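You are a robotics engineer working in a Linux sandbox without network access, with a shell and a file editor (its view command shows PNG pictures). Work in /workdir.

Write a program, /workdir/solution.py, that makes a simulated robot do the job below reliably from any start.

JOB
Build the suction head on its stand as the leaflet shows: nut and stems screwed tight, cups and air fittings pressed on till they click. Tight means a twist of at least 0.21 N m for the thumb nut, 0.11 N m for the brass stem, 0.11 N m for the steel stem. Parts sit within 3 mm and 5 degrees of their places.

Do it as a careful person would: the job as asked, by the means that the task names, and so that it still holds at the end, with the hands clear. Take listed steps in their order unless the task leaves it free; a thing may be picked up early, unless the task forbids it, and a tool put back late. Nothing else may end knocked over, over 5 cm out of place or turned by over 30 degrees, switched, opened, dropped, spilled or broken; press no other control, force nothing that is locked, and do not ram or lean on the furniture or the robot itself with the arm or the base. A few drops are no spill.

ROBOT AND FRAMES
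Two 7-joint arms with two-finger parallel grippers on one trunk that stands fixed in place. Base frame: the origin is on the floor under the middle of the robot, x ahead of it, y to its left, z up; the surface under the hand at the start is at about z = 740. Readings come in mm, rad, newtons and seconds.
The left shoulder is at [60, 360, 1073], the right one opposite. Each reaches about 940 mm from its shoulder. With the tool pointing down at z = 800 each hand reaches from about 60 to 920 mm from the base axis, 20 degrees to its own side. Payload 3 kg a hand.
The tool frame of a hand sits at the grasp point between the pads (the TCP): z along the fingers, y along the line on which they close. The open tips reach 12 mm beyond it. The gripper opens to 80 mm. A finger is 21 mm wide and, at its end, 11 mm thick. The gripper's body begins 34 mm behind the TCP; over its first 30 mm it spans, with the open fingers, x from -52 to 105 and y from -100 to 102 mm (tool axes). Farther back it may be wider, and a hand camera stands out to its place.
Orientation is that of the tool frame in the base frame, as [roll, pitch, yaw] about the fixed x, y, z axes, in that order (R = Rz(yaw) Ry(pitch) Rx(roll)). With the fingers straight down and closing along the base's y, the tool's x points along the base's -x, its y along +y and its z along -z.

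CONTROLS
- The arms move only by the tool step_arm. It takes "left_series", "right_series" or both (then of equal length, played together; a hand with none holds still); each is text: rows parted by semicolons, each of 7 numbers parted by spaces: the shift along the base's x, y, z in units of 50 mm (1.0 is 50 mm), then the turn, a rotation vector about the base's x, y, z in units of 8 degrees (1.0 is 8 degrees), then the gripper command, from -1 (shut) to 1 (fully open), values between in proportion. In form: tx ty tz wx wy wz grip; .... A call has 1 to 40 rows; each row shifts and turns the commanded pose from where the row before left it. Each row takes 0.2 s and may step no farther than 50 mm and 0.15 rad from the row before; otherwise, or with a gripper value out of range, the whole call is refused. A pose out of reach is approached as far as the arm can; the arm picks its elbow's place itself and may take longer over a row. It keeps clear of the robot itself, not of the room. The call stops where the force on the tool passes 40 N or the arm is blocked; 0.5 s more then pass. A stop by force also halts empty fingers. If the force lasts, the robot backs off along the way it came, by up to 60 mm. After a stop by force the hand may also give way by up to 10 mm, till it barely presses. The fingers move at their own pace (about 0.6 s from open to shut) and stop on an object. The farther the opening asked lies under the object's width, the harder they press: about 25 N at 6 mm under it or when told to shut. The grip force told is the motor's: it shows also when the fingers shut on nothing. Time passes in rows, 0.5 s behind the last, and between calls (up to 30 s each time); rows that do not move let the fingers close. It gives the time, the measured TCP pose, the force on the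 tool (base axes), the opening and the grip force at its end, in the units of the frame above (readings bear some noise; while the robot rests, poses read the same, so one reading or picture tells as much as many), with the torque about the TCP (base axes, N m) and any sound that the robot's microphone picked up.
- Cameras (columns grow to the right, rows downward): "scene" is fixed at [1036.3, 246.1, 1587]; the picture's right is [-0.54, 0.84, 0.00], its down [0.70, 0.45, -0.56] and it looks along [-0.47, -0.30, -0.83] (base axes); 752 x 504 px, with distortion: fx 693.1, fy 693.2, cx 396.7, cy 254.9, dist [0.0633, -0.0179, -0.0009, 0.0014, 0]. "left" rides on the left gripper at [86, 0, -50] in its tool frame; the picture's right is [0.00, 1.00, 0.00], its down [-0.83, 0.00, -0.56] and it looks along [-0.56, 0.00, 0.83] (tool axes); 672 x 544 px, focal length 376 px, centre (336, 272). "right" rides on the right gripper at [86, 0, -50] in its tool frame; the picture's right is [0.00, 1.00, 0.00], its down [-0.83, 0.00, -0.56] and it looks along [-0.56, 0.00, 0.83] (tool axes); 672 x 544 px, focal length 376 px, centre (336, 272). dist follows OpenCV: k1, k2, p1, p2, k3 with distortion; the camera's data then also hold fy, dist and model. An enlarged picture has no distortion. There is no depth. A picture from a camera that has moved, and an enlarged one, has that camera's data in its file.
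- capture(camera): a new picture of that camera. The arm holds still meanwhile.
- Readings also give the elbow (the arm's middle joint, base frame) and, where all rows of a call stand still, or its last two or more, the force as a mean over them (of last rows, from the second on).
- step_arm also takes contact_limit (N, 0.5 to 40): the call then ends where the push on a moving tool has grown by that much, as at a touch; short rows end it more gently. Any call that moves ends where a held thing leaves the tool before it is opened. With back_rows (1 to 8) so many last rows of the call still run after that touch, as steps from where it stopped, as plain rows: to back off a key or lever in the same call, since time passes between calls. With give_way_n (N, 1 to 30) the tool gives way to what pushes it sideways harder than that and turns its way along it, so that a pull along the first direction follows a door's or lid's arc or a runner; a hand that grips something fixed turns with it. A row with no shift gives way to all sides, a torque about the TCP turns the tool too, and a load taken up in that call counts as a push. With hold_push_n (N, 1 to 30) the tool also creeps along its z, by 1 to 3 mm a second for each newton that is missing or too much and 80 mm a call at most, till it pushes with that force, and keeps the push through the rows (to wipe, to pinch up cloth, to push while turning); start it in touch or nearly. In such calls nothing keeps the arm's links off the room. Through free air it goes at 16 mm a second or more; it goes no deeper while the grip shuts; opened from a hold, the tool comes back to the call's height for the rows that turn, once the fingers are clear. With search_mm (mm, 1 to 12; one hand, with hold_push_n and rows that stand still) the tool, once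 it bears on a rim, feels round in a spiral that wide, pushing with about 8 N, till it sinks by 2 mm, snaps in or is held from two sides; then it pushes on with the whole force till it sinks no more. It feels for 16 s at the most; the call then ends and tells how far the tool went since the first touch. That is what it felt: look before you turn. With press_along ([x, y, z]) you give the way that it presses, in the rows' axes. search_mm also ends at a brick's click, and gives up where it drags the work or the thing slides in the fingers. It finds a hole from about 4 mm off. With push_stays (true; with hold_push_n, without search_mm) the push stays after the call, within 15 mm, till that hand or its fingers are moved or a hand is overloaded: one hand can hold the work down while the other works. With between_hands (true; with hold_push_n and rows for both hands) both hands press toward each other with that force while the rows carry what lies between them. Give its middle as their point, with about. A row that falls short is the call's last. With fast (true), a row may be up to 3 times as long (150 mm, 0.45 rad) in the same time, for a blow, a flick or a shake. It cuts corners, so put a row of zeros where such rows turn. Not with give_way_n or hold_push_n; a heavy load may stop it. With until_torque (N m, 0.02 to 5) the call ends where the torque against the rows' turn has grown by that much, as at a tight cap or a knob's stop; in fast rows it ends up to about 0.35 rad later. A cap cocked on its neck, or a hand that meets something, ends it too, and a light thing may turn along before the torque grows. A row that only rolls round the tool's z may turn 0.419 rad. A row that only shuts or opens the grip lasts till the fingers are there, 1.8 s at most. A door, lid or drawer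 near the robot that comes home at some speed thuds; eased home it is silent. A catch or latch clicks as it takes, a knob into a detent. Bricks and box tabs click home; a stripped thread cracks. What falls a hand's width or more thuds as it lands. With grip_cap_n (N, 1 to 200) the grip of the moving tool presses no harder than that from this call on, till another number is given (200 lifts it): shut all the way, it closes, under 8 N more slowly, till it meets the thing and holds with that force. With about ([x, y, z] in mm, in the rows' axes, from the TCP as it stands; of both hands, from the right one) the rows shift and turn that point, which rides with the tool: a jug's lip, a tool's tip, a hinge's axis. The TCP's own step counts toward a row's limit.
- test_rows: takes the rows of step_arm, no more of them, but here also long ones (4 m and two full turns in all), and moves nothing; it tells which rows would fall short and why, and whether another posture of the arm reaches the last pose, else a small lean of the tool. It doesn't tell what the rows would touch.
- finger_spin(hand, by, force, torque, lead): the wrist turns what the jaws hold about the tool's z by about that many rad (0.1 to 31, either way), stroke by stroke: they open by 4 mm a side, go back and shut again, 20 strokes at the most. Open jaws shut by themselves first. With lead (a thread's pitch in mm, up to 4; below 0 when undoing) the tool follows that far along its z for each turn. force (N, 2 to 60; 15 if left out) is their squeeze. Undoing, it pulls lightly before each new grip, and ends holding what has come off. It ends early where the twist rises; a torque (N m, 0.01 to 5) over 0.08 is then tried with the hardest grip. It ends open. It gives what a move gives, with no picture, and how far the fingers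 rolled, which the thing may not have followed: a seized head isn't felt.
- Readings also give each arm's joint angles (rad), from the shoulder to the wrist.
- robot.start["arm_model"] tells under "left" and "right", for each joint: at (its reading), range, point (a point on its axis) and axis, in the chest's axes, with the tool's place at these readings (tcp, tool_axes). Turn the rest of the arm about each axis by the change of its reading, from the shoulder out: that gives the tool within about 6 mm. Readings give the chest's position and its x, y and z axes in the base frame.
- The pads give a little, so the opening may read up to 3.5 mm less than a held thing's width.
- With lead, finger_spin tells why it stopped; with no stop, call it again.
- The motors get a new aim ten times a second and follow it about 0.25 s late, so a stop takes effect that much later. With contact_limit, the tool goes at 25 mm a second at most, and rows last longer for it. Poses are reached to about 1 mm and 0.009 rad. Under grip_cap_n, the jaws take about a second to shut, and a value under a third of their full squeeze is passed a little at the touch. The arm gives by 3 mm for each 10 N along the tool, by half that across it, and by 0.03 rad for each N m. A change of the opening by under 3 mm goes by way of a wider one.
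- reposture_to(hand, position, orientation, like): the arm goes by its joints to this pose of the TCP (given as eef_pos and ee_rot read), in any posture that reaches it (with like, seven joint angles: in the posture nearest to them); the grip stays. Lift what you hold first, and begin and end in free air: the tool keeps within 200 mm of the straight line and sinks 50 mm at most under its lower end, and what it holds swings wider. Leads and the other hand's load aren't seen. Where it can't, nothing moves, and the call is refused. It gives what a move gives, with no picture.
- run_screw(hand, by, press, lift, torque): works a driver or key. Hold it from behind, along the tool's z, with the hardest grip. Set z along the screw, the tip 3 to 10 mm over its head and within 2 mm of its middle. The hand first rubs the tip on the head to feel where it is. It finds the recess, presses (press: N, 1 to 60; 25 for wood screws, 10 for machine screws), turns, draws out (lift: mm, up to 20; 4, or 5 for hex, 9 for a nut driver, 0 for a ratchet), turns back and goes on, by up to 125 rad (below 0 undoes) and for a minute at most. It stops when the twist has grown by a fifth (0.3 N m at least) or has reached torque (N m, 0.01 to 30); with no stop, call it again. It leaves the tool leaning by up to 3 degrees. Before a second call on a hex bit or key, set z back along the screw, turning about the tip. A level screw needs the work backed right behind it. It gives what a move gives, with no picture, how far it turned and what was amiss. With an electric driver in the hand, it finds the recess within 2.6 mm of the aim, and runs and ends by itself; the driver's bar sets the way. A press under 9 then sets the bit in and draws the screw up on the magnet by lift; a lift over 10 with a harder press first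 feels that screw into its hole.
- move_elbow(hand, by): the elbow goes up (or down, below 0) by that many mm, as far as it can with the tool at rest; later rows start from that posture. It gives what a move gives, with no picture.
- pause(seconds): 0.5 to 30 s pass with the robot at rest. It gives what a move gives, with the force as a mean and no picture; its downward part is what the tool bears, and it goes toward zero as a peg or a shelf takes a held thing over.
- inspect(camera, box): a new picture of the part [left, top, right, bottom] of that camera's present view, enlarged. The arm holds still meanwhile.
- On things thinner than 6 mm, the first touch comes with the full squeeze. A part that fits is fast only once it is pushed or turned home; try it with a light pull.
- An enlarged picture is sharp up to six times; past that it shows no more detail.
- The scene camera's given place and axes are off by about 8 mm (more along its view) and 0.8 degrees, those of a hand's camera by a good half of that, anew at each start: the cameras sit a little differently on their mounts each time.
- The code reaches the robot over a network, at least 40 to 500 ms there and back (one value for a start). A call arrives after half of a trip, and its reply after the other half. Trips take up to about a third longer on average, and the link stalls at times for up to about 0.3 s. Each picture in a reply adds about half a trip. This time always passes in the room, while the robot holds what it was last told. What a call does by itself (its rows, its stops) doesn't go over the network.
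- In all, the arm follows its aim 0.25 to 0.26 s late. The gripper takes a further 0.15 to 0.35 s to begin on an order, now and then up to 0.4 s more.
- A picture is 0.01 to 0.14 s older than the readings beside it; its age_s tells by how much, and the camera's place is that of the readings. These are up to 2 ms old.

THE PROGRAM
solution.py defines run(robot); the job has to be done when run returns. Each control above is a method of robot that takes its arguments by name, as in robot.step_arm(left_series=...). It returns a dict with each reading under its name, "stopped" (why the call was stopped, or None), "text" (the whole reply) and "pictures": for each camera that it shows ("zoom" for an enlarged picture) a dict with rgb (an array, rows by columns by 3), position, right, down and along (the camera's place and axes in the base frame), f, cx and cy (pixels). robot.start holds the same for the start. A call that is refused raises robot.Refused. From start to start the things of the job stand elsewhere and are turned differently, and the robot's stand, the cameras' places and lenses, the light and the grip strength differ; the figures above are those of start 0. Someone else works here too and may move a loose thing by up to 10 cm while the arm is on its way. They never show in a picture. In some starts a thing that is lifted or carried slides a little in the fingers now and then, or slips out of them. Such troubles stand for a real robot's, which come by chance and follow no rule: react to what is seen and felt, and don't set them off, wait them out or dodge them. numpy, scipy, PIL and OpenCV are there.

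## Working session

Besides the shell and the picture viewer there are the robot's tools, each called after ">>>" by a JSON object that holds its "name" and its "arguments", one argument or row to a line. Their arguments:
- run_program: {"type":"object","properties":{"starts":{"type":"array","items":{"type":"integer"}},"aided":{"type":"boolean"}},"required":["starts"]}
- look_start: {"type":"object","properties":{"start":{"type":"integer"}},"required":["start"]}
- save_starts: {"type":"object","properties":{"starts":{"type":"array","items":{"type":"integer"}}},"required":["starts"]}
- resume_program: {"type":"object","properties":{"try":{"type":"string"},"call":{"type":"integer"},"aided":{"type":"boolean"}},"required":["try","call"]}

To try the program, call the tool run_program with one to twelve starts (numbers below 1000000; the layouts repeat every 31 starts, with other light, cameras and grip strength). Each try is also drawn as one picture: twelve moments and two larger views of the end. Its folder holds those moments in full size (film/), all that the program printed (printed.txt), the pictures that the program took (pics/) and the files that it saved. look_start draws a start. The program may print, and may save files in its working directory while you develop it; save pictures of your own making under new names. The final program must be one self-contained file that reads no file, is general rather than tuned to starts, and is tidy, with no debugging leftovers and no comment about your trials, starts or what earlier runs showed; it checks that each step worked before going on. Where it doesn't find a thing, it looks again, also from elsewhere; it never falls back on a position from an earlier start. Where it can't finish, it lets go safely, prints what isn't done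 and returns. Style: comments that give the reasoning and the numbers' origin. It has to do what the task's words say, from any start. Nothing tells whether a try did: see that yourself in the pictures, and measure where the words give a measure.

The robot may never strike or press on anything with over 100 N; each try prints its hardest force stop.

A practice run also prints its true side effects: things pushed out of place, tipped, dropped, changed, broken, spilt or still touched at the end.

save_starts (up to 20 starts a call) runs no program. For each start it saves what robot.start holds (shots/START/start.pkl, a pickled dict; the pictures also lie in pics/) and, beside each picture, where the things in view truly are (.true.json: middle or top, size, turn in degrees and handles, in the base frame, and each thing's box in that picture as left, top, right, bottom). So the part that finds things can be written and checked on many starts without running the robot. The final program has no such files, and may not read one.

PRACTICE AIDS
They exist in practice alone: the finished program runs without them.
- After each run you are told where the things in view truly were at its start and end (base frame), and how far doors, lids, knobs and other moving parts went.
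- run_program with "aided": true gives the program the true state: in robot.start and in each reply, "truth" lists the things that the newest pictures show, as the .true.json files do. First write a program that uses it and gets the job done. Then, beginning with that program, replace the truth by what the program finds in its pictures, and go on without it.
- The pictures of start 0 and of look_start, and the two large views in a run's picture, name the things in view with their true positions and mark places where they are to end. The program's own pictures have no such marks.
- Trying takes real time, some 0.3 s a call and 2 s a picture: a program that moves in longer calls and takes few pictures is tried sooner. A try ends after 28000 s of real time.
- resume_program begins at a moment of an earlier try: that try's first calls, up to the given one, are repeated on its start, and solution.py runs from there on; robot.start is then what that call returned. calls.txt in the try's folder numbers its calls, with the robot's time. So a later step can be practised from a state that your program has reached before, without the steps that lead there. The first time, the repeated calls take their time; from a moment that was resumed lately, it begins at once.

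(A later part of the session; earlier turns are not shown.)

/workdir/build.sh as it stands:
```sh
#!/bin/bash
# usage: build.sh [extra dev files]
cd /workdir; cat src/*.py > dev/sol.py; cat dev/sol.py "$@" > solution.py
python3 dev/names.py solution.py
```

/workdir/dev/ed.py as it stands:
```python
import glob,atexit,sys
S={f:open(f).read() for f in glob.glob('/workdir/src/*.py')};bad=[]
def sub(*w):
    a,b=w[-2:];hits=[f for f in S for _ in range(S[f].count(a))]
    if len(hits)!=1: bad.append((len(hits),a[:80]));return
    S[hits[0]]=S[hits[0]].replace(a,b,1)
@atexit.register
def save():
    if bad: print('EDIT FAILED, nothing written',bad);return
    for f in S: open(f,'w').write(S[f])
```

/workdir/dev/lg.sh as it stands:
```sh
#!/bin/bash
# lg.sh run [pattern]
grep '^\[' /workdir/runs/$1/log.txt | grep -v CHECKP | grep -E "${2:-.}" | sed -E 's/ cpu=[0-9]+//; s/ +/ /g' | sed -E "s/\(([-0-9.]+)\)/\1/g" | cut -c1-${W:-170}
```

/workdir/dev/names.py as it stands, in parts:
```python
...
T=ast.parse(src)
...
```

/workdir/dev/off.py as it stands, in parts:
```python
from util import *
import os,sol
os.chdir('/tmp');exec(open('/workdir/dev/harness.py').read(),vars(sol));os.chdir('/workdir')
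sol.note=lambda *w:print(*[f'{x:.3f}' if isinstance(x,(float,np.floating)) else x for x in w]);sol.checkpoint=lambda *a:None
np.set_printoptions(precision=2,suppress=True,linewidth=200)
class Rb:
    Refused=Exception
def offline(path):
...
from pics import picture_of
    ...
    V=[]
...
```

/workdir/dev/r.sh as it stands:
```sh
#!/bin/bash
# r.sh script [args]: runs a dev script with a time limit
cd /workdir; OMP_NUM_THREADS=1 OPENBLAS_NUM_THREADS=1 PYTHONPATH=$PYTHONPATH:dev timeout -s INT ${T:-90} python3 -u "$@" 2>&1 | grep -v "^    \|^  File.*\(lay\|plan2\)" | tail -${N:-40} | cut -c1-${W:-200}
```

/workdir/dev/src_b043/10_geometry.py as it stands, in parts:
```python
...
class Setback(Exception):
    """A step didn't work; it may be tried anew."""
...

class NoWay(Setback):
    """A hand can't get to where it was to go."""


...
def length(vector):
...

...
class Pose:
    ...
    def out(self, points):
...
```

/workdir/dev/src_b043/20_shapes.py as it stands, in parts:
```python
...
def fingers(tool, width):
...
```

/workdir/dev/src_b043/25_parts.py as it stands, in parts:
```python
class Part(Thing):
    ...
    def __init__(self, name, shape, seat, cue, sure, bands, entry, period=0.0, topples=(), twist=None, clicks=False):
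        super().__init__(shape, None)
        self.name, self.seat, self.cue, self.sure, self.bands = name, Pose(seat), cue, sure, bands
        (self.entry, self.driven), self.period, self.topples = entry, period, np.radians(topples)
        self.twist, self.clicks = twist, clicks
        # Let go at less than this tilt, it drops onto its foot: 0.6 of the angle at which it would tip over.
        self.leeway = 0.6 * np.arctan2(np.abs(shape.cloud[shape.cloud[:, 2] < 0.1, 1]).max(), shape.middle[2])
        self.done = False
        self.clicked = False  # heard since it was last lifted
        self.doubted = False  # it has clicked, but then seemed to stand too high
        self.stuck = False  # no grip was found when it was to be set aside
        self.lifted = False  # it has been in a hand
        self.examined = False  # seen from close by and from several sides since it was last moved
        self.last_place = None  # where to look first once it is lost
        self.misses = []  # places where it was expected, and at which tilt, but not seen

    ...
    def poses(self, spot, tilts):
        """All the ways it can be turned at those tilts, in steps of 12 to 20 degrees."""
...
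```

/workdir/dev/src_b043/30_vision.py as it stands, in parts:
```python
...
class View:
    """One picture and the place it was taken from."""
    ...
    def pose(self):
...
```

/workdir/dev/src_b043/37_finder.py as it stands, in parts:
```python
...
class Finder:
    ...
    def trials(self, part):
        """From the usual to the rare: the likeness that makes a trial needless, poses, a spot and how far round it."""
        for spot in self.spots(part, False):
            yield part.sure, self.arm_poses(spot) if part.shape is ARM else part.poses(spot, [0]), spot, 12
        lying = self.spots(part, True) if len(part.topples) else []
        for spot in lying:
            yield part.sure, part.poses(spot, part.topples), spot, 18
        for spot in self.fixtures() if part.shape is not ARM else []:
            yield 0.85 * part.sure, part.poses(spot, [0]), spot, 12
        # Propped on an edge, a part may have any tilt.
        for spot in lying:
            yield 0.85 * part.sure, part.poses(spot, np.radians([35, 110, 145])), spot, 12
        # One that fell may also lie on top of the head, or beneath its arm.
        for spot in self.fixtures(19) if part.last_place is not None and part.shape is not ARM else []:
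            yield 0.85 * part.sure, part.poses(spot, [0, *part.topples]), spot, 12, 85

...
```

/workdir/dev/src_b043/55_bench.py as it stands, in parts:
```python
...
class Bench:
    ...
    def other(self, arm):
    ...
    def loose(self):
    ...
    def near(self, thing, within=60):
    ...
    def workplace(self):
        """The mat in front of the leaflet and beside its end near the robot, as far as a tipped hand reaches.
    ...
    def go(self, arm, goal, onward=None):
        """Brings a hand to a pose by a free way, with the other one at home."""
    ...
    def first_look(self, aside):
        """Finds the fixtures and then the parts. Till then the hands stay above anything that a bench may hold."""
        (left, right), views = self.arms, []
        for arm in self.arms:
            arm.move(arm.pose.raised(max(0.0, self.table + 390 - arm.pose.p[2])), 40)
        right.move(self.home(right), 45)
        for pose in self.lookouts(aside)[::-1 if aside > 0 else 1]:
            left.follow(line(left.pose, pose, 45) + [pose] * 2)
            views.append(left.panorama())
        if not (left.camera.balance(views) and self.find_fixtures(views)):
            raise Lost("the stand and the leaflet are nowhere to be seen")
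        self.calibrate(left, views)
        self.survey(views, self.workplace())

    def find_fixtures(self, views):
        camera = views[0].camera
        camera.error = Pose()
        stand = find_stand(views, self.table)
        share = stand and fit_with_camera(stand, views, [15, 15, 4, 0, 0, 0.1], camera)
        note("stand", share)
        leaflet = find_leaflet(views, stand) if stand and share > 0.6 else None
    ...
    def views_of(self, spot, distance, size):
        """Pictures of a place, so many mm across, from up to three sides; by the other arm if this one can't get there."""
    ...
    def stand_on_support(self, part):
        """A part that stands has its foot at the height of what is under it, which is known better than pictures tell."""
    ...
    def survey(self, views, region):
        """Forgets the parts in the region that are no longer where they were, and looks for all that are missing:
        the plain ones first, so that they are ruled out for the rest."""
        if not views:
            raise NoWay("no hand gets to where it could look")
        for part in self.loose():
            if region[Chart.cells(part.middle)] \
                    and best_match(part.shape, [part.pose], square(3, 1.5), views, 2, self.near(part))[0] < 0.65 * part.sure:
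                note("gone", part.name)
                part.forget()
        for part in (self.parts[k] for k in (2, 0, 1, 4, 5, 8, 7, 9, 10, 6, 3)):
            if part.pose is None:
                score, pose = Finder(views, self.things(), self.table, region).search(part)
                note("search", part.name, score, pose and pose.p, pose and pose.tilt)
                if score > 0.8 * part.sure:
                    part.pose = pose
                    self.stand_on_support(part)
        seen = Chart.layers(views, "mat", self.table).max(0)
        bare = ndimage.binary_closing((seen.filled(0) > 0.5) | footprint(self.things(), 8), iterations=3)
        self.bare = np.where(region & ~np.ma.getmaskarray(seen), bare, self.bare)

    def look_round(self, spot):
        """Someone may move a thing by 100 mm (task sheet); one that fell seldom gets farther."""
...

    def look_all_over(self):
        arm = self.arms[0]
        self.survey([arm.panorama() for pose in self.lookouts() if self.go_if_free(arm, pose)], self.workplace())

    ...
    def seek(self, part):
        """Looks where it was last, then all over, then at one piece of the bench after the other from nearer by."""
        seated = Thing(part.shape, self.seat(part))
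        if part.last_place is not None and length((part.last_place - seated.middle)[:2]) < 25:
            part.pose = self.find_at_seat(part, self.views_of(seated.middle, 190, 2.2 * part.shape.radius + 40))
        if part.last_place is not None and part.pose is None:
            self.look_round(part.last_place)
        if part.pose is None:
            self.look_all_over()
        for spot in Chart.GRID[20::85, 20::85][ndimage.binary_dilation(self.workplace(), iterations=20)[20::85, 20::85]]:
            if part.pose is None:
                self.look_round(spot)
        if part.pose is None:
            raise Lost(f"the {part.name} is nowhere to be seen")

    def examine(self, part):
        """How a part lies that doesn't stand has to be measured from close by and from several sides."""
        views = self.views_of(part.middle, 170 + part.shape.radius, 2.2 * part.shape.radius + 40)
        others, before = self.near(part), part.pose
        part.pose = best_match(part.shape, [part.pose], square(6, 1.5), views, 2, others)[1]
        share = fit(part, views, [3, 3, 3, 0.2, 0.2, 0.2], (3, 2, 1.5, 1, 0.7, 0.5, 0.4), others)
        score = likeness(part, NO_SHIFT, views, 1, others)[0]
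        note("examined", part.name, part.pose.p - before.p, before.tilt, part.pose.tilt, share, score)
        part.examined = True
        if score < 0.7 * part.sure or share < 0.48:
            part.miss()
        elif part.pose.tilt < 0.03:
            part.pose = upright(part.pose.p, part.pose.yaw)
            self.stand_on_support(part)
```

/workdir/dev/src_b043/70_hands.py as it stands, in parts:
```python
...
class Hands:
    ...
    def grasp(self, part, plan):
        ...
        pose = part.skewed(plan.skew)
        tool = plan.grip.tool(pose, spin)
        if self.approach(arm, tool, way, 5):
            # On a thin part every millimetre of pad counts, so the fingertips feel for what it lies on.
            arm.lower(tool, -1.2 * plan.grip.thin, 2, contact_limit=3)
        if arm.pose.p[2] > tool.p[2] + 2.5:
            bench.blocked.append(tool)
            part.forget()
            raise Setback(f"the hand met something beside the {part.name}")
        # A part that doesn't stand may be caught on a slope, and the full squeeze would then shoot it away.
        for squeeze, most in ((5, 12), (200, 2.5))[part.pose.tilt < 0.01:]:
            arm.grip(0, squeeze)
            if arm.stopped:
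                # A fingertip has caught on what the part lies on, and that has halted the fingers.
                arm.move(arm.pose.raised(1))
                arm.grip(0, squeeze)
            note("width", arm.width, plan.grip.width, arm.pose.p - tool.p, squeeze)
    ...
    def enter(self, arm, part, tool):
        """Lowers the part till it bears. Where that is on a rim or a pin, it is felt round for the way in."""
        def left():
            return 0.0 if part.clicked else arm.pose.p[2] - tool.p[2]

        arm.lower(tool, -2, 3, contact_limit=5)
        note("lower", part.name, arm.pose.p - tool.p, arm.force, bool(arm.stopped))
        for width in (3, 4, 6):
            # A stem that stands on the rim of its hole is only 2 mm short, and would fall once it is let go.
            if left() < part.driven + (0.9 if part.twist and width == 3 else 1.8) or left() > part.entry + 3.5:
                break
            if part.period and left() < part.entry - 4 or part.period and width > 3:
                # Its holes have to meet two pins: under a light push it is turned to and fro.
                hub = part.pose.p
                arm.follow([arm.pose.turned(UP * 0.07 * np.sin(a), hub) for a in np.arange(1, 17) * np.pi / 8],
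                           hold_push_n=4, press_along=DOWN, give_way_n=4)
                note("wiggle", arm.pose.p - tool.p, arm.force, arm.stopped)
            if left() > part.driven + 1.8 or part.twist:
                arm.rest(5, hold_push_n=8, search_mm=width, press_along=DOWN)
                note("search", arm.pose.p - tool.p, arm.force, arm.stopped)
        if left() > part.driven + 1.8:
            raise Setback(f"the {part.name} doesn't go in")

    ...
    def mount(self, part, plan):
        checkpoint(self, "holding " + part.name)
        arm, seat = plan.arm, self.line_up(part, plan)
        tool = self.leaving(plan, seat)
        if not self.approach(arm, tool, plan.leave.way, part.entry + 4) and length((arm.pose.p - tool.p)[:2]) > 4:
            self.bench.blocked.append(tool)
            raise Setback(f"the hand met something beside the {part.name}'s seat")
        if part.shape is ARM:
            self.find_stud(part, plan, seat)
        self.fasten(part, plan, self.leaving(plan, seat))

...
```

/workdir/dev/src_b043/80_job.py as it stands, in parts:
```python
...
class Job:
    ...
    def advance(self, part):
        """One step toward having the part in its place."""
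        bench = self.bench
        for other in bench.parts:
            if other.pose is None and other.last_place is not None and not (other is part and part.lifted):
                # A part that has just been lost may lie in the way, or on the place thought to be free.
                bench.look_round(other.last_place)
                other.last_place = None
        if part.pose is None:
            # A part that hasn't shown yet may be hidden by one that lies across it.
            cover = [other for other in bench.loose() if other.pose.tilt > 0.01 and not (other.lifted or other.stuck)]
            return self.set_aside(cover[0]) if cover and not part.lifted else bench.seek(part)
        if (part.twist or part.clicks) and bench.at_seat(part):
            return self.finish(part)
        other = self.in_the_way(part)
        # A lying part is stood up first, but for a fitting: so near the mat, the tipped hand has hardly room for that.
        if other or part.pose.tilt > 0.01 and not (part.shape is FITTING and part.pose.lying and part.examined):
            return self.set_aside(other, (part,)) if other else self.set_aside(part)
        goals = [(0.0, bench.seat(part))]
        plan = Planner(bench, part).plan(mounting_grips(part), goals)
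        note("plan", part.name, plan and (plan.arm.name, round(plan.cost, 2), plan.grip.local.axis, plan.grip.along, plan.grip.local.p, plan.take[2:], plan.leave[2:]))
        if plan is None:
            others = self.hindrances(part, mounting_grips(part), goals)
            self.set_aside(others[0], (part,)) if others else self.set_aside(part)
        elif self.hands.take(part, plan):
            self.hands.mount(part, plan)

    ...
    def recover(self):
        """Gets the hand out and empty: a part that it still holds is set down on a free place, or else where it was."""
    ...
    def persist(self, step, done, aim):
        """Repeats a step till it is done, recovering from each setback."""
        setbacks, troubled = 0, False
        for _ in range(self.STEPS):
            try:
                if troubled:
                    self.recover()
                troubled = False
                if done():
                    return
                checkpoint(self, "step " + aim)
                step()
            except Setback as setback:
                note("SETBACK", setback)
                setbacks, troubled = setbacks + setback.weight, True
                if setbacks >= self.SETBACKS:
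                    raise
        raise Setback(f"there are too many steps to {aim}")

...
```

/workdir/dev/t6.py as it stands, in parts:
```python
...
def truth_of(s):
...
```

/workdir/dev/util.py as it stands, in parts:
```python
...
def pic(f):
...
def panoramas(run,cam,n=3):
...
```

```bash
cd /workdir/dev; cat > e.py <<'EOF'
from ed import *
sub('''            yield 0.85 * part.sure, part.poses(spot, [0]), spot, 12
''','''            yield part.sure, part.poses(spot, [0]), spot, 12
''')
sub('''        self.examined = False  # seen from''','''        self.uncertain = False  # what was found may be something else
        self.examined = False  # seen from''')
sub('''                    part.pose = pose
                    self.stand_on_support(part)
''','''                    part.pose, part.uncertain = pose, score < part.sure or pose.tilt > 0.01
                    self.stand_on_support(part)
''')
sub('''        self.survey(views, self.workplace())

''','''        self.survey(views, self.workplace())
        for part in self.parts:
            part.last_place = None if part.pose else self.beneath_head()

    def beneath_head(self):
        return self.stand.pose.out([80, 0, 0])

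''')
sub('''    def look_all_over(self):''','''    def look_after(self, part):
        """A part that is missing may lie on a place thought to be free, or where the tool arm is to go."""
        if length(part.last_place - self.beneath_head()) > 40:
            self.look_round(part.last_place)
        elif self.parts[2].done:
            self.look_round(part.last_place)
        if part.pose is None and not self.parts[2].done:
            self.look_round(self.beneath_head())
        part.last_place = None

    def look_all_over(self):''')
sub('''        if length(part.last_place - self.beneath_head()) > 40:
            self.look_round(part.last_place)
        elif self.parts[2].done:
            self.look_round(part.last_place)
        if part.pose is None and not self.parts[2].done:
''','''        self.look_round(part.last_place)
        if part.pose is None and not self.parts[2].done and length(part.last_place - self.beneath_head()) > 40:
''')
sub('''                # A part that has just been lost may lie in the way, or on the place thought to be free.
                bench.look_round(other.last_place)
                other.last_place = None
''','''                bench.look_after(other)
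            # Were it something else, the part itself might be in the way unseen.
            if other in bench.loose() and other.uncertain and len(other.misses) < 2:
                return bench.examine(other)
''')
sub('''        """How a part lies that doesn't stand has to be measured from close by and from several sides."""
        views = self.views_of(part.middle, 170 + part.shape.radius, 2.2 * part.shape.radius + 40)
        others, before = self.near(part), part.pose
''','''        """Whether it is the part at all, and how it lies, has to be seen from close by and from several sides."""
        part.uncertain = False
        views = self.views_of(part.middle, 170 + part.shape.radius, 2.2 * part.shape.radius + 40)
        others, before, leaning = self.near(part), part.pose, 0.2 * (part.pose.tilt > 0.01)
''')
sub('''[3, 3, 3, 0.2, 0.2, 0.2]''','''[3, 3, 3, leaning, leaning, 0.2]''')
EOF
python3 e.py; cd ..; ./build.sh dev/harness.py; grep -n "def panoramas" -A12 dev/util.py; grep -n "def truths" -A6 dev/util.py; sed -n 1,158p src/30_vision.py
```

```text
42:def panoramas(run,cam,n=3):
43-    fs=sorted(glob.glob(run+'/pics/*_zoom.png'));out=[]
44-    for k in range(n):
45-        t=[pic(f) for f in fs[4*k:4*k+4]]
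46-        p=mosaic([t[:2],t[2:]])
47-        v=View(p,cam);tool=v.told@LENS.inverse();v.screens=fingers(tool,80);out.append(v)
48-    return out
49-def truths(s):
50-    seen={}
51-    for f in glob.glob(f'shots/{s%31}/pics/*.true.json'):
52-        for t in json.load(open(f))['things']: seen[(t['name'],tuple(t['centre']))]=t
53-    return list(seen.values())
49:def truths(s):
50-    seen={}
51-    for f in glob.glob(f'shots/{s%31}/pics/*.true.json'):
52-        for t in json.load(open(f))['things']: seen[(t['name'],tuple(t['centre']))]=t
53-    return list(seen.values())
# ---------------------------------------------------------------------------
# Vision: models are laid over the pictures and moved till their edges meet those seen.
# ---------------------------------------------------------------------------

class Camera:
    """What is learnt about one camera: how it really sits on its mount, and its colour cast."""

    def __init__(self):
        self.error, self.cast, self.known = Pose(), None, False
        self.shift, self.slopes, self.gaps = np.zeros(4), 0.03 * np.diag([1, 1, 1, 0.2]), np.zeros(4)

    def compare(self, told, expected):
        """The place told with a picture isn't quite where the tool's reading puts it: it is off by about 1 mm,
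        always the same way, and by up to 5 mm along the view. Least squares tell the two apart."""
        if not self.known:
            self.slopes, self.gaps = np.r_[self.slopes, np.c_[np.eye(3), told.axis]], np.r_[self.gaps, expected - told.p]
            self.shift = np.linalg.lstsq(self.slopes, self.gaps, rcond=None)[0]

    def on_mount(self, told):
        return told.shifted(self.shift[:3] + self.shift[3] * told.axis)

    def balance(self, views):
        """Takes the colour cast from the mat. False if too little of that shows."""
        colours = [colour for colour in (mat_colour(view.rgb) for view in views) if colour is not None]
        if colours:
            self.cast = np.median(colours, axis=0)
        return bool(colours)


class View:
    """One picture and the place it was taken from."""

    def __init__(self, picture, camera, screens=()):
        u, _, v = np.linalg.svd(np.column_stack([picture[key] for key in ("right", "down", "along")]))
        self.told = Pose(picture["position"], u @ v)
        self.camera, self.screens = camera, list(screens)
        self.f = float(picture["f"])
        self.centre = np.array([picture["cx"], picture["cy"]], float) - 0.5
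        self.rgb = cv2.GaussianBlur(picture["rgb"].astype(np.float32), (0, 0), 0.8)
        self.size = np.array(self.rgb.shape[1::-1])
        self.sketches = {}

    @property
    def pose(self):
        return self.camera.on_mount(self.told) @ self.camera.error

    @property
    def tool(self):
        return self.camera.on_mount(self.told) @ LENS.inverse()

    def pixels(self, points):
        local = self.pose.into(points)
        return local[..., :2] / np.maximum(local[..., 2:], 1e-3) * self.f + self.centre

    def holds(self, pixels, margin=2):
        return ((pixels >= margin) & (pixels <= self.size - 1 - margin)).all(-1)

    def scale(self, point):
        """Pixels to the mm at a point."""
        return self.f / max(self.pose.into(point)[2], 1.0)

    def outline(self, thing, others=(), screened=True):
        """The thing's edge points that this view should show, their pixels, and the edges' normals there."""
        eye = self.pose.p
        points, tangents = thing.shape.edges(thing.pose.into(eye))
        points, tangents = thing.pose.out(points), tangents @ thing.pose.R.T
        pixels = self.pixels(points)
        keep = self.holds(pixels)
        keep[keep] = in_sight(points[keep], eye, [thing, *others, *self.screens * screened])
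        return points[keep], pixels[keep], self.normals(points[keep], tangents[keep])

    def normals(self, points, tangents):
        return unit(self.pixels(points + 0.2 * tangents) - self.pixels(points))[:, ::-1] * [1, -1]


def mosaic(tiles):
    """One picture from two rows of two. The exposure differs between pictures, so it is matched at the seams."""
    def below(upper, lower):
        return np.concatenate([upper, lower * np.median((upper[-1] + 1) / (lower[0] + 1))])

    rows = [below(*(tile["rgb"].swapaxes(0, 1).astype(np.float32) for tile in row)).swapaxes(0, 1) for row in tiles]
    return dict(tiles[0][0], rgb=np.ascontiguousarray(below(*rows)))


def sample(image, pixels):
    """An image's values at a 2-d array of pixel positions."""
    return cv2.remap(image, pixels.astype(np.float32), None, cv2.INTER_LINEAR, borderMode=cv2.BORDER_REPLICATE)


def edge_offsets(view, pixels, normals, reach):
    """How far along each normal (pixels) the nearest clear edge lies, and how clear it is (0 to 1)."""
    steps = np.arange(-np.ceil(reach) - 2, np.ceil(reach) + 2.1)
    lines = pixels[:, None] + normals[:, None] * steps[:, None]
    along = (normals[:, ::-1] * [1, -1])[:, None]
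    profile = sum(sample(view.rgb, lines + along * side) for side in (-2, -1, 0, 1, 2)) / 5
    slope = np.linalg.norm(profile[:, 2:] - profile[:, :-2], axis=2)
    # Contrast counts against the brightness round it, so that black on dark grey is an edge too.
    contrast = slope / (profile[:, 1:-1].mean(2) + 30)
    clear = contrast / (contrast + 0.1)
    peaks = (slope[:, 1:-1] >= slope[:, :-2]) & (slope[:, 1:-1] >= slope[:, 2:])
    best = (peaks * clear[:, 1:-1] * np.exp(-0.7 * (steps[2:-2] / reach) ** 2)).argmax(1) + 1
    rows = np.arange(len(best))
    a, b, c = slope[rows, best - 1], slope[rows, best], slope[rows, best + 1]
    fraction = np.clip(0.5 * (a - c) / np.minimum(a - 2 * b + c, -1e-6), -0.5, 0.5)
    return steps[1:-1][best] + fraction, np.where(peaks[rows, best - 1] & (b > 3), clear[rows, best], 0)


def fit(thing, views, freedom, reaches=(2.0, 1.2, 0.8, 0.5, 0.4), others=(), cameras=(), axes=np.eye(3)):
    """Moves a thing (and corrects the cameras named) till its edges lie on the pictures' edges.

    freedom: how far the thing may plausibly be off, as mm along and rad about the axes.
    reaches: how far (mm) an edge is looked for, round by round.
    Returns the share of its edges that were found in the pictures."""
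    first, count, share = thing.pose, 6 + 6 * len(cameras), 0.0
    pivot = thing.shape.middle
    # A hand camera's mount is off by about 5 mm and 0.5 degrees (task sheet).
    stiffness = np.diag(1 / np.maximum(np.r_[freedom, ([6.0] * 3 + [0.012] * 3) * len(cameras)], 1e-4) ** 2)
    stiffness[:6, :6] = np.kron(np.eye(2), axes) @ stiffness[:6, :6] @ np.kron(np.eye(2), axes).T
    for reach in reaches:
        rows, gaps, weights, widths, total = [], [], [], [], 0
        for view in views:
            points, pixels, normals = view.outline(thing, others)
            if len(points) < 6:
                continue
            scale, pose = view.scale(thing.middle), view.pose
            width = max(reach * scale, 2.0)
            offsets, clear = edge_offsets(view, pixels, normals, width)
            local = pose.into(points)
            slope = np.c_[normals, -(normals * local[:, :2]).sum(1) / local[:, 2]] * (view.f / local[:, 2:])
            outer = slope @ pose.R.T
            row = np.zeros((len(points), count))
            row[:, :6] = np.c_[outer, np.cross(points - thing.middle, outer)]
            if view.camera in cameras:
                k = 6 + 6 * cameras.index(view.camera)
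                row[:, k:k + 6] = np.c_[-slope, np.cross(slope, local)]
            # Neighbouring edge points err together, so each counts as good to 0.4 mm plus a pixel only.
            rows.append(row)
            gaps.append(offsets)
            weights.append(clear / (0.4 * scale + 1) ** 2)
            widths.append(np.full(len(points), width))
            total += len(points)
        if not rows:
            return 0.0
        rows, gaps, weights, widths = map(np.concatenate, (rows, gaps, weights, widths))
        drift = np.concatenate([thing.middle - first.out(pivot), turn_of(thing.pose.R @ first.R.T)]
                               + [np.r_[camera.error.p, turn_of(camera.error.R)] for camera in cameras])
        step = np.zeros(count)
        for tightness in (1.0, 1.5, 2.0, 2.5):
            trust = weights / (1 + (tightness * (gaps - rows @ step) / widths) ** 2) ** 2
            step = np.linalg.solve((rows.T * trust) @ rows + stiffness,
                                   (rows.T * trust) @ gaps - stiffness @ drift)
        thing.pose = thing.pose.turned(step[3:6], thing.middle).shifted(step[:3])
        for k, camera in enumerate(cameras, 1):
            camera.error = camera.error @ Pose(step[6 * k:6 * k + 3], turn(step[6 * k + 3:6 * k + 6]))
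        share = float(((weights > 0) & (np.abs(gaps - rows @ step) < 0.75 * widths)).sum() / total)
    return share
```

```bash
cd /workdir/dev; cat > e.py <<'EOF'
from ed import *
sub('''class NoWay(Setback):''','''class Obstructed(Setback):
    """Something was felt where nothing was known to be."""


class NoWay(Setback):''')
sub('''raise Setback(f"the hand met something beside the {part.name}")''','''raise Obstructed(f"the hand met something beside the {part.name}")''')
sub('''raise Setback(f"the hand met something beside the {part.name}'s seat")''','''raise Obstructed(f"the hand met something beside the {part.name}'s seat")''')
sub('''raise Setback(f"the {part.name} doesn't go in")''','''raise Obstructed(f"the {part.name} doesn't go in")''')
sub('''        setbacks, troubled = 0, False
''','''        setbacks, trouble = 0, None
''')
sub('''                if troubled:
                    self.recover()
                troubled = False
''','''                if trouble:
                    self.recover()
                if isinstance(trouble, Obstructed) and setbacks > 1:
                    self.bench.look_all_over()
                trouble = None
''')
sub('''setbacks, troubled = setbacks + setback.weight, True''','''setbacks, trouble = setbacks + setback.weight, setback''')
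EOF
python3 e.py; cd ..; ./build.sh dev/harness.py; cat > dev/g7.py <<'EOF'
from off import *
from t6 import truth_of
sol.note=lambda *w:0
for run in sys.argv[1:]:
    run=run.rstrip('/');s=int(run.split('start')[1])
    f=sorted(glob.glob(f'{run}/state_*.pkl'),key=lambda f:int(f.split('_')[-1][:-4]))[0]
    if not f.endswith('_28.pkl'): print(run,'skip');continue
    j=offline(f);b=j.bench;cam=b.arms[0].camera
    V=panoramas(run,cam);N=[View(pic(g),cam) for g in sorted(glob.glob(run+'/pics/*_zoom.png'))[12:17]]
    for v in N: v.screens=fingers(v.tool,80)
    for p in b.parts: p.pose=None;p.last_place=None
    t0=time.process_time();b.survey(V,b.workplace());T=truth_of(s);out=[]
    for p in b.parts:
        ts=T.get('air fitting' if 'fitting' in p.name else p.name,[])
        if p.pose is None: out.append(p.name+' MISSING');continue
        d=min([length((p.middle-t['centre'])[:2]) for t in ts],default=-1)
        if d>7 or p.uncertain: out.append(f'{p.name} d={d:.0f} tilt={p.pose.tilt:.2f}'+('?' if p.uncertain else ' SURE'))
    print(run[5:],f'{time.process_time()-t0:.0f}s','; '.join(out),flush=True)
EOF
(T=560 N=99 dev/r.sh dev/g7.py runs/043_start206 runs/042_* runs/043_start1* > /tmp/a1.txt &  T=560 N=99 dev/r.sh dev/g7.py runs/039_* runs/043_start20[25789] runs/043_start21* > /tmp/a2.txt; wait); cat /tmp/a1.txt /tmp/a2.txt
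```

```text
043_start206 25s 
042_start124 10s orange cup d=0 tilt=1.40?
042_start130 11s steel stem d=1 tilt=1.63?
042_start132 7s 
042_start138 9s 
042_start141 8s 
042_start142 8s outer air fitting d=1 tilt=1.54?
042_start147 25s washer d=236 tilt=0.00?; brass stem d=1 tilt=1.59?; orange cup d=1 tilt=1.35?
042_start148 6s 
042_start152 16s black cup d=0 tilt=0.00?
042_start153 22s brass stem MISSING; black cup d=1 tilt=2.56?; orange cup d=1 tilt=1.42?
042_start167 7s brass stem d=1 tilt=1.58?
042_start173 7s outer air fitting d=1 tilt=1.53?
043_start186 7s orange cup d=0 tilt=1.41?
043_start192 7s steel stem d=2 tilt=1.58?
043_start197 7s 
043_start198 16s brass stem d=0 tilt=1.58?; black cup d=0 tilt=0.00?
039_start125 23s 
039_start126 11s 
039_start127 9s 
039_start128 17s outer air fitting d=1 tilt=0.00?
039_start129 7s inner air fitting d=48 tilt=0.00 SURE
039_start131 10s brass stem d=1 tilt=1.59?
039_start133 10s 
039_start134 12s black cup d=1 tilt=1.18?
039_start136 7s brass stem d=1 tilt=1.58?
039_start137 7s 
039_start139 17s black cup d=2 tilt=1.14?
039_start150 21s black cup d=2 tilt=1.17?
043_start202 8s 
043_start205 15s 
043_start207 15s 
043_start208 8s 
043_start209 16s brass stem d=0 tilt=1.58?; orange cup d=0 tilt=1.36?
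043_start211 10s 
043_start215 18s black cup d=1 tilt=2.56?; orange cup d=0 tilt=1.41?
```

```bash
cd /workdir; W=190 dev/lg.sh 043_start192 | sed -n '/^\[21[0-9]/,/^\[27[0-9]/p' | grep -v "hold\|aside.*None" | head -30; echo; W=150 dev/lg.sh 043_start192 | tail -12; echo; W=170 dev/lg.sh 043_start209 | sed -n '/^\[28[0-9]/,/^\[35[0-9]/p' | head -50
```

```text
[212 t=706] twist [ 0.22 0.48 0.35 2.11 -0.27 0.59 -0.83] [ 1. -0.4 0.7] 20.700 -0.015 stopped in row 2 (left hand): the torque grew by the amount asked; the commanded pose is now the measur
[216 t=710] head [-0.28 0.3 -0. ] 0.023 0.010 0.926
[217 t=710] sight brass stem [-0.18 0.84 -0. ] -0.000 0.807 0.487
[220 t=717] elbow [ 0.57 0.73 0.3 1.59 -0.39 0.73 -2.46] False None
[224 t=724] examined steel stem [-1.43 1.66 0.07] 1.582 1.569 0.703 0.591
[224 t=724] aside steel stem 4 ('left', 7.8, ([-1. , 0. , -0.02]), ([ 9.5, 0. , 20.6]), ([ 552. , -154.15, 748.71]), 1.57, 0.0, (31.6, ([ 0., 0., 50.])))
[226 t=746] sight steel stem [-0.08 -0.14 -0. ] 0.002 0.708 0.564
[228 t=751] SETBACK the hand met something beside the steel stem
[235 t=762] search steel stem 0.542 [ 518.18 -148.12 748.62] 1.585
[241 t=776] examined steel stem [ 0.01 0.51 -0.03] 1.585 1.563 0.727 0.600
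[241 t=776] aside steel stem 4 ('left', 6.36, ([ 0.96, 0. , -0.27]), ([-11. , 0. , 20.2]), ([584. , -61.85, 748.71]), 1.57, -0.3, (49.6, ([ 0., 0., 50.])))
[243 t=802] sight steel stem [0.15 0.39 0. ] -0.003 0.693 0.534
[246 t=811] width 17.200 17.600 [0.44 0.49 0.75] 5
[247 t=812] width 16.500 17.600 [0.44 0.49 0.75] 200
[252 t=823] put down steel stem [ 1.2 -1.17 -0.75] [-0.4 -0.3 0.3] True
[260 t=837] search steel stem 0.464 [586.61 -61.24 748.84] 1.593
[266 t=856] examined steel stem [-1.55 -0.04 0.33] 1.593 1.623 0.581 0.509
[266 t=856] aside steel stem 9 ('left', 4.29, ([ 0.81, 0. , -0.58]), ([-9.5, 0. , 26.8]), ([552. , -61.85, 748.71]), 1.57, 0.0, (31.6, ([ 0., 0., 50.])))
[268 t=876] sight steel stem [ 0.22 -0.26 -0. ] 0.025 0.701 0.501
[271 t=883] width 17.300 17.600 [ 0.14 -0.01 1.53] 5

[391 t=1220] plan outer air fitting ('left', 7.62, ([-0.87, 0. , -0.5 ]), 0, ([ 6. , 0. , 27.6]), (27.6, ([ 0., 0., 50.])), (17.6, ([ 1.21, -69.99, 12
[393 t=1243] sight outer air fitting [-0.94 2.9 0. ] -0.000 0.886 0.324
[393 t=1243] plan outer air fitting ('left', 7.66, ([-0.87, 0. , -0.5 ]), 0, ([ 6. , 0. , 27.6]), (27.6, ([ 0., 0., 50.])), (17.6, ([ 1.21, -69.99, 12
[395 t=1260] sight outer air fitting [0.06 0.16 0. ] -0.000 0.909 0.550
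[398 t=1265] width 12.500 13.600 [0.57 0.31 0.67] 200
[402 t=1272] head [-0.14 1.12 0. ] 0.010 0.013 0.931
[404 t=1279] lower outer air fitting [-0.19 -0.03 -0.38] [-0.5 -0.8 3.2] False
[409 t=1289] head [ 0.35 0.64 -0. ] 0.013 0.006 0.931
[415 t=1299] at seat? black cup [ 0.34 0.23 -0.92] 0.000 0.936 0.644
[415 t=1299] at seat? orange cup [ 0.27 0.17 -0.93] 0.000 0.918 0.684
[415 t=1299] at seat? inner air fitting [0.27 0.36 0.06] 0.000 0.937 0.545
[415 t=1299] at seat? outer air fitting [ 0.09 -0.01 0.26] -0.000 0.891 0.525

[280 t=880] head [ 0.35 -1.07 -0. ] 0.004 0.004 0.969
[281 t=880] hold black cup 0.000 [-0. -0. -0.05] 0.000 0.893 0.594 32.200
[283 t=886] lower black cup [ 0.21 0.7 -0.25] [-0.9 -2.4 2.3] False
[284 t=887] >> heard: snap
[284 t=887] press 12 [ 0.47 -1.06 -1.25] [-2.9 -0.69 10.18] 32.200 None True
[286 t=891] plan orange cup ('left', 0.0, ([ 0., 0., -1.]), 0, ([ 0., 0., 25.]), (37.8, ([ 0., 0., 50.])), (37.8, ([ 0., 0., 50.])))
[288 t=895] sight orange cup [-0.41 0.18 -0. ] -0.000 0.972 0.627
[291 t=900] width 21.800 23.800 [-0.65 0.93 0.48] 200
[293 t=903] hold orange cup 0.000 [-0. -0. -0.21] 0.000 0.816 0.560 21.800
[296 t=907] head [ 0.33 -0.89 0. ] 0.004 0.002 0.957
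[297 t=907] hold orange cup 0.000 [-0. 0. -0.99] -0.000 0.416 0.404 22.000
[297 t=907] hold orange cup 1.500 [-0. -0. -1.51] 0.000 0.497 0.433 22.000
[299 t=912] lower orange cup [0.49 0.19 7.48] [-0.7 -0.5 0.8] True
[300 t=918] search [ 1.99 1.99 -0.22] [0.01 0.41 6.75] stopped in row 5 (left hand): it sank and bears again, or is held from two sides; the commanded pose is now the mea
[301 t=919] press 12 [ 2.6 0.74 -0.62] [-2.07 1.57 10.45] 22.000 None False
[302 t=921] press 20 [ 2.89 0.54 -0.72] [-4.59 2.54 19.04] 22.000 None False
[303 t=922] press 30 [ 3.75 -0.4 -0.92] [-5.82 3.35 28.23] 22.000 None False
[303 t=922] SETBACK the orange cup doesn't click
[309 t=935] put down orange cup [-0.2 -0.62 0.68] [ 0.3 -0.1 -0.2] True
[312 t=939] sight orange cup [-4.16 0.47 0. ] 0.000 1.000 0.672
[312 t=939] plan orange cup ('left', 0.0, ([ 0., 0., -1.]), 0, ([ 0., 0., 25.]), (37.8, ([ 0., 0., 50.])), (37.8, ([ 0., 0., 50.])))
[314 t=941] sight orange cup [ 0.02 -0.06 -0. ] 0.000 1.000 0.661
[317 t=946] width 22.000 23.800 [ 0.13 -0.09 0.08] 200
[319 t=949] hold orange cup 0.000 [-0. -0. 0.12] -0.000 0.730 0.596 22.000
[322 t=951] head [-0.14 -0.98 0. ] 0.002 -0.008 0.985
[323 t=951] hold orange cup 0.000 [-0. -0. -0.13] 0.000 0.782 0.541 21.800
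[325 t=956] lower orange cup [ 0.22 0.37 -1.21] [ 1.6 -0.1 2.1] False
[327 t=960] plan inner air fitting ('left', 1.39, ([-0.3 , 0. , -0.96]), 0, ([ 3. , 0. , 25.6]), (27.6, ([ 0., 0., 50.])), (27.6, ([ 0., 0., 50.])))
[329 t=966] sight inner air fitting [0.21 0.36 0. ] -0.000 0.893 0.431
[332 t=971] width 12.800 13.600 [-0.31 -0.46 -0.21] 200
[334 t=974] hold inner air fitting 0.000 [-0. -0. -0.01] -0.000 0.771 0.480 12.800
[334 t=974] hold inner air fitting -1.500 [-0. 0. 0.01] -0.000 0.771 0.476 12.800
[335 t=979] >> heard: thud
[337 t=982] SETBACK the inner air fitting has slipped
[343 t=990] search inner air fitting 0.459 [689.57 32.95 768.69] 3.136
[349 t=1003] examined inner air fitting [0.18 0.36 0.73] 3.136 3.140 0.818 0.464
[349 t=1003] aside inner air fitting 7 None
[349 t=1003] aside inner air fitting 24 None
[349 t=1003] aside inner air fitting 24 ('left', 9.03, ([0.78, 0. , 0.63]), ([-6. , 0. , 7.6]), ([673.83, 45.83, 755.52]), 1.87, 0.0, (27.6, ([ 0., 0., 50.])))
[351 t=1019] sight inner air fitting [-0.25 0.12 -0. ] -0.001 0.989 0.408
```

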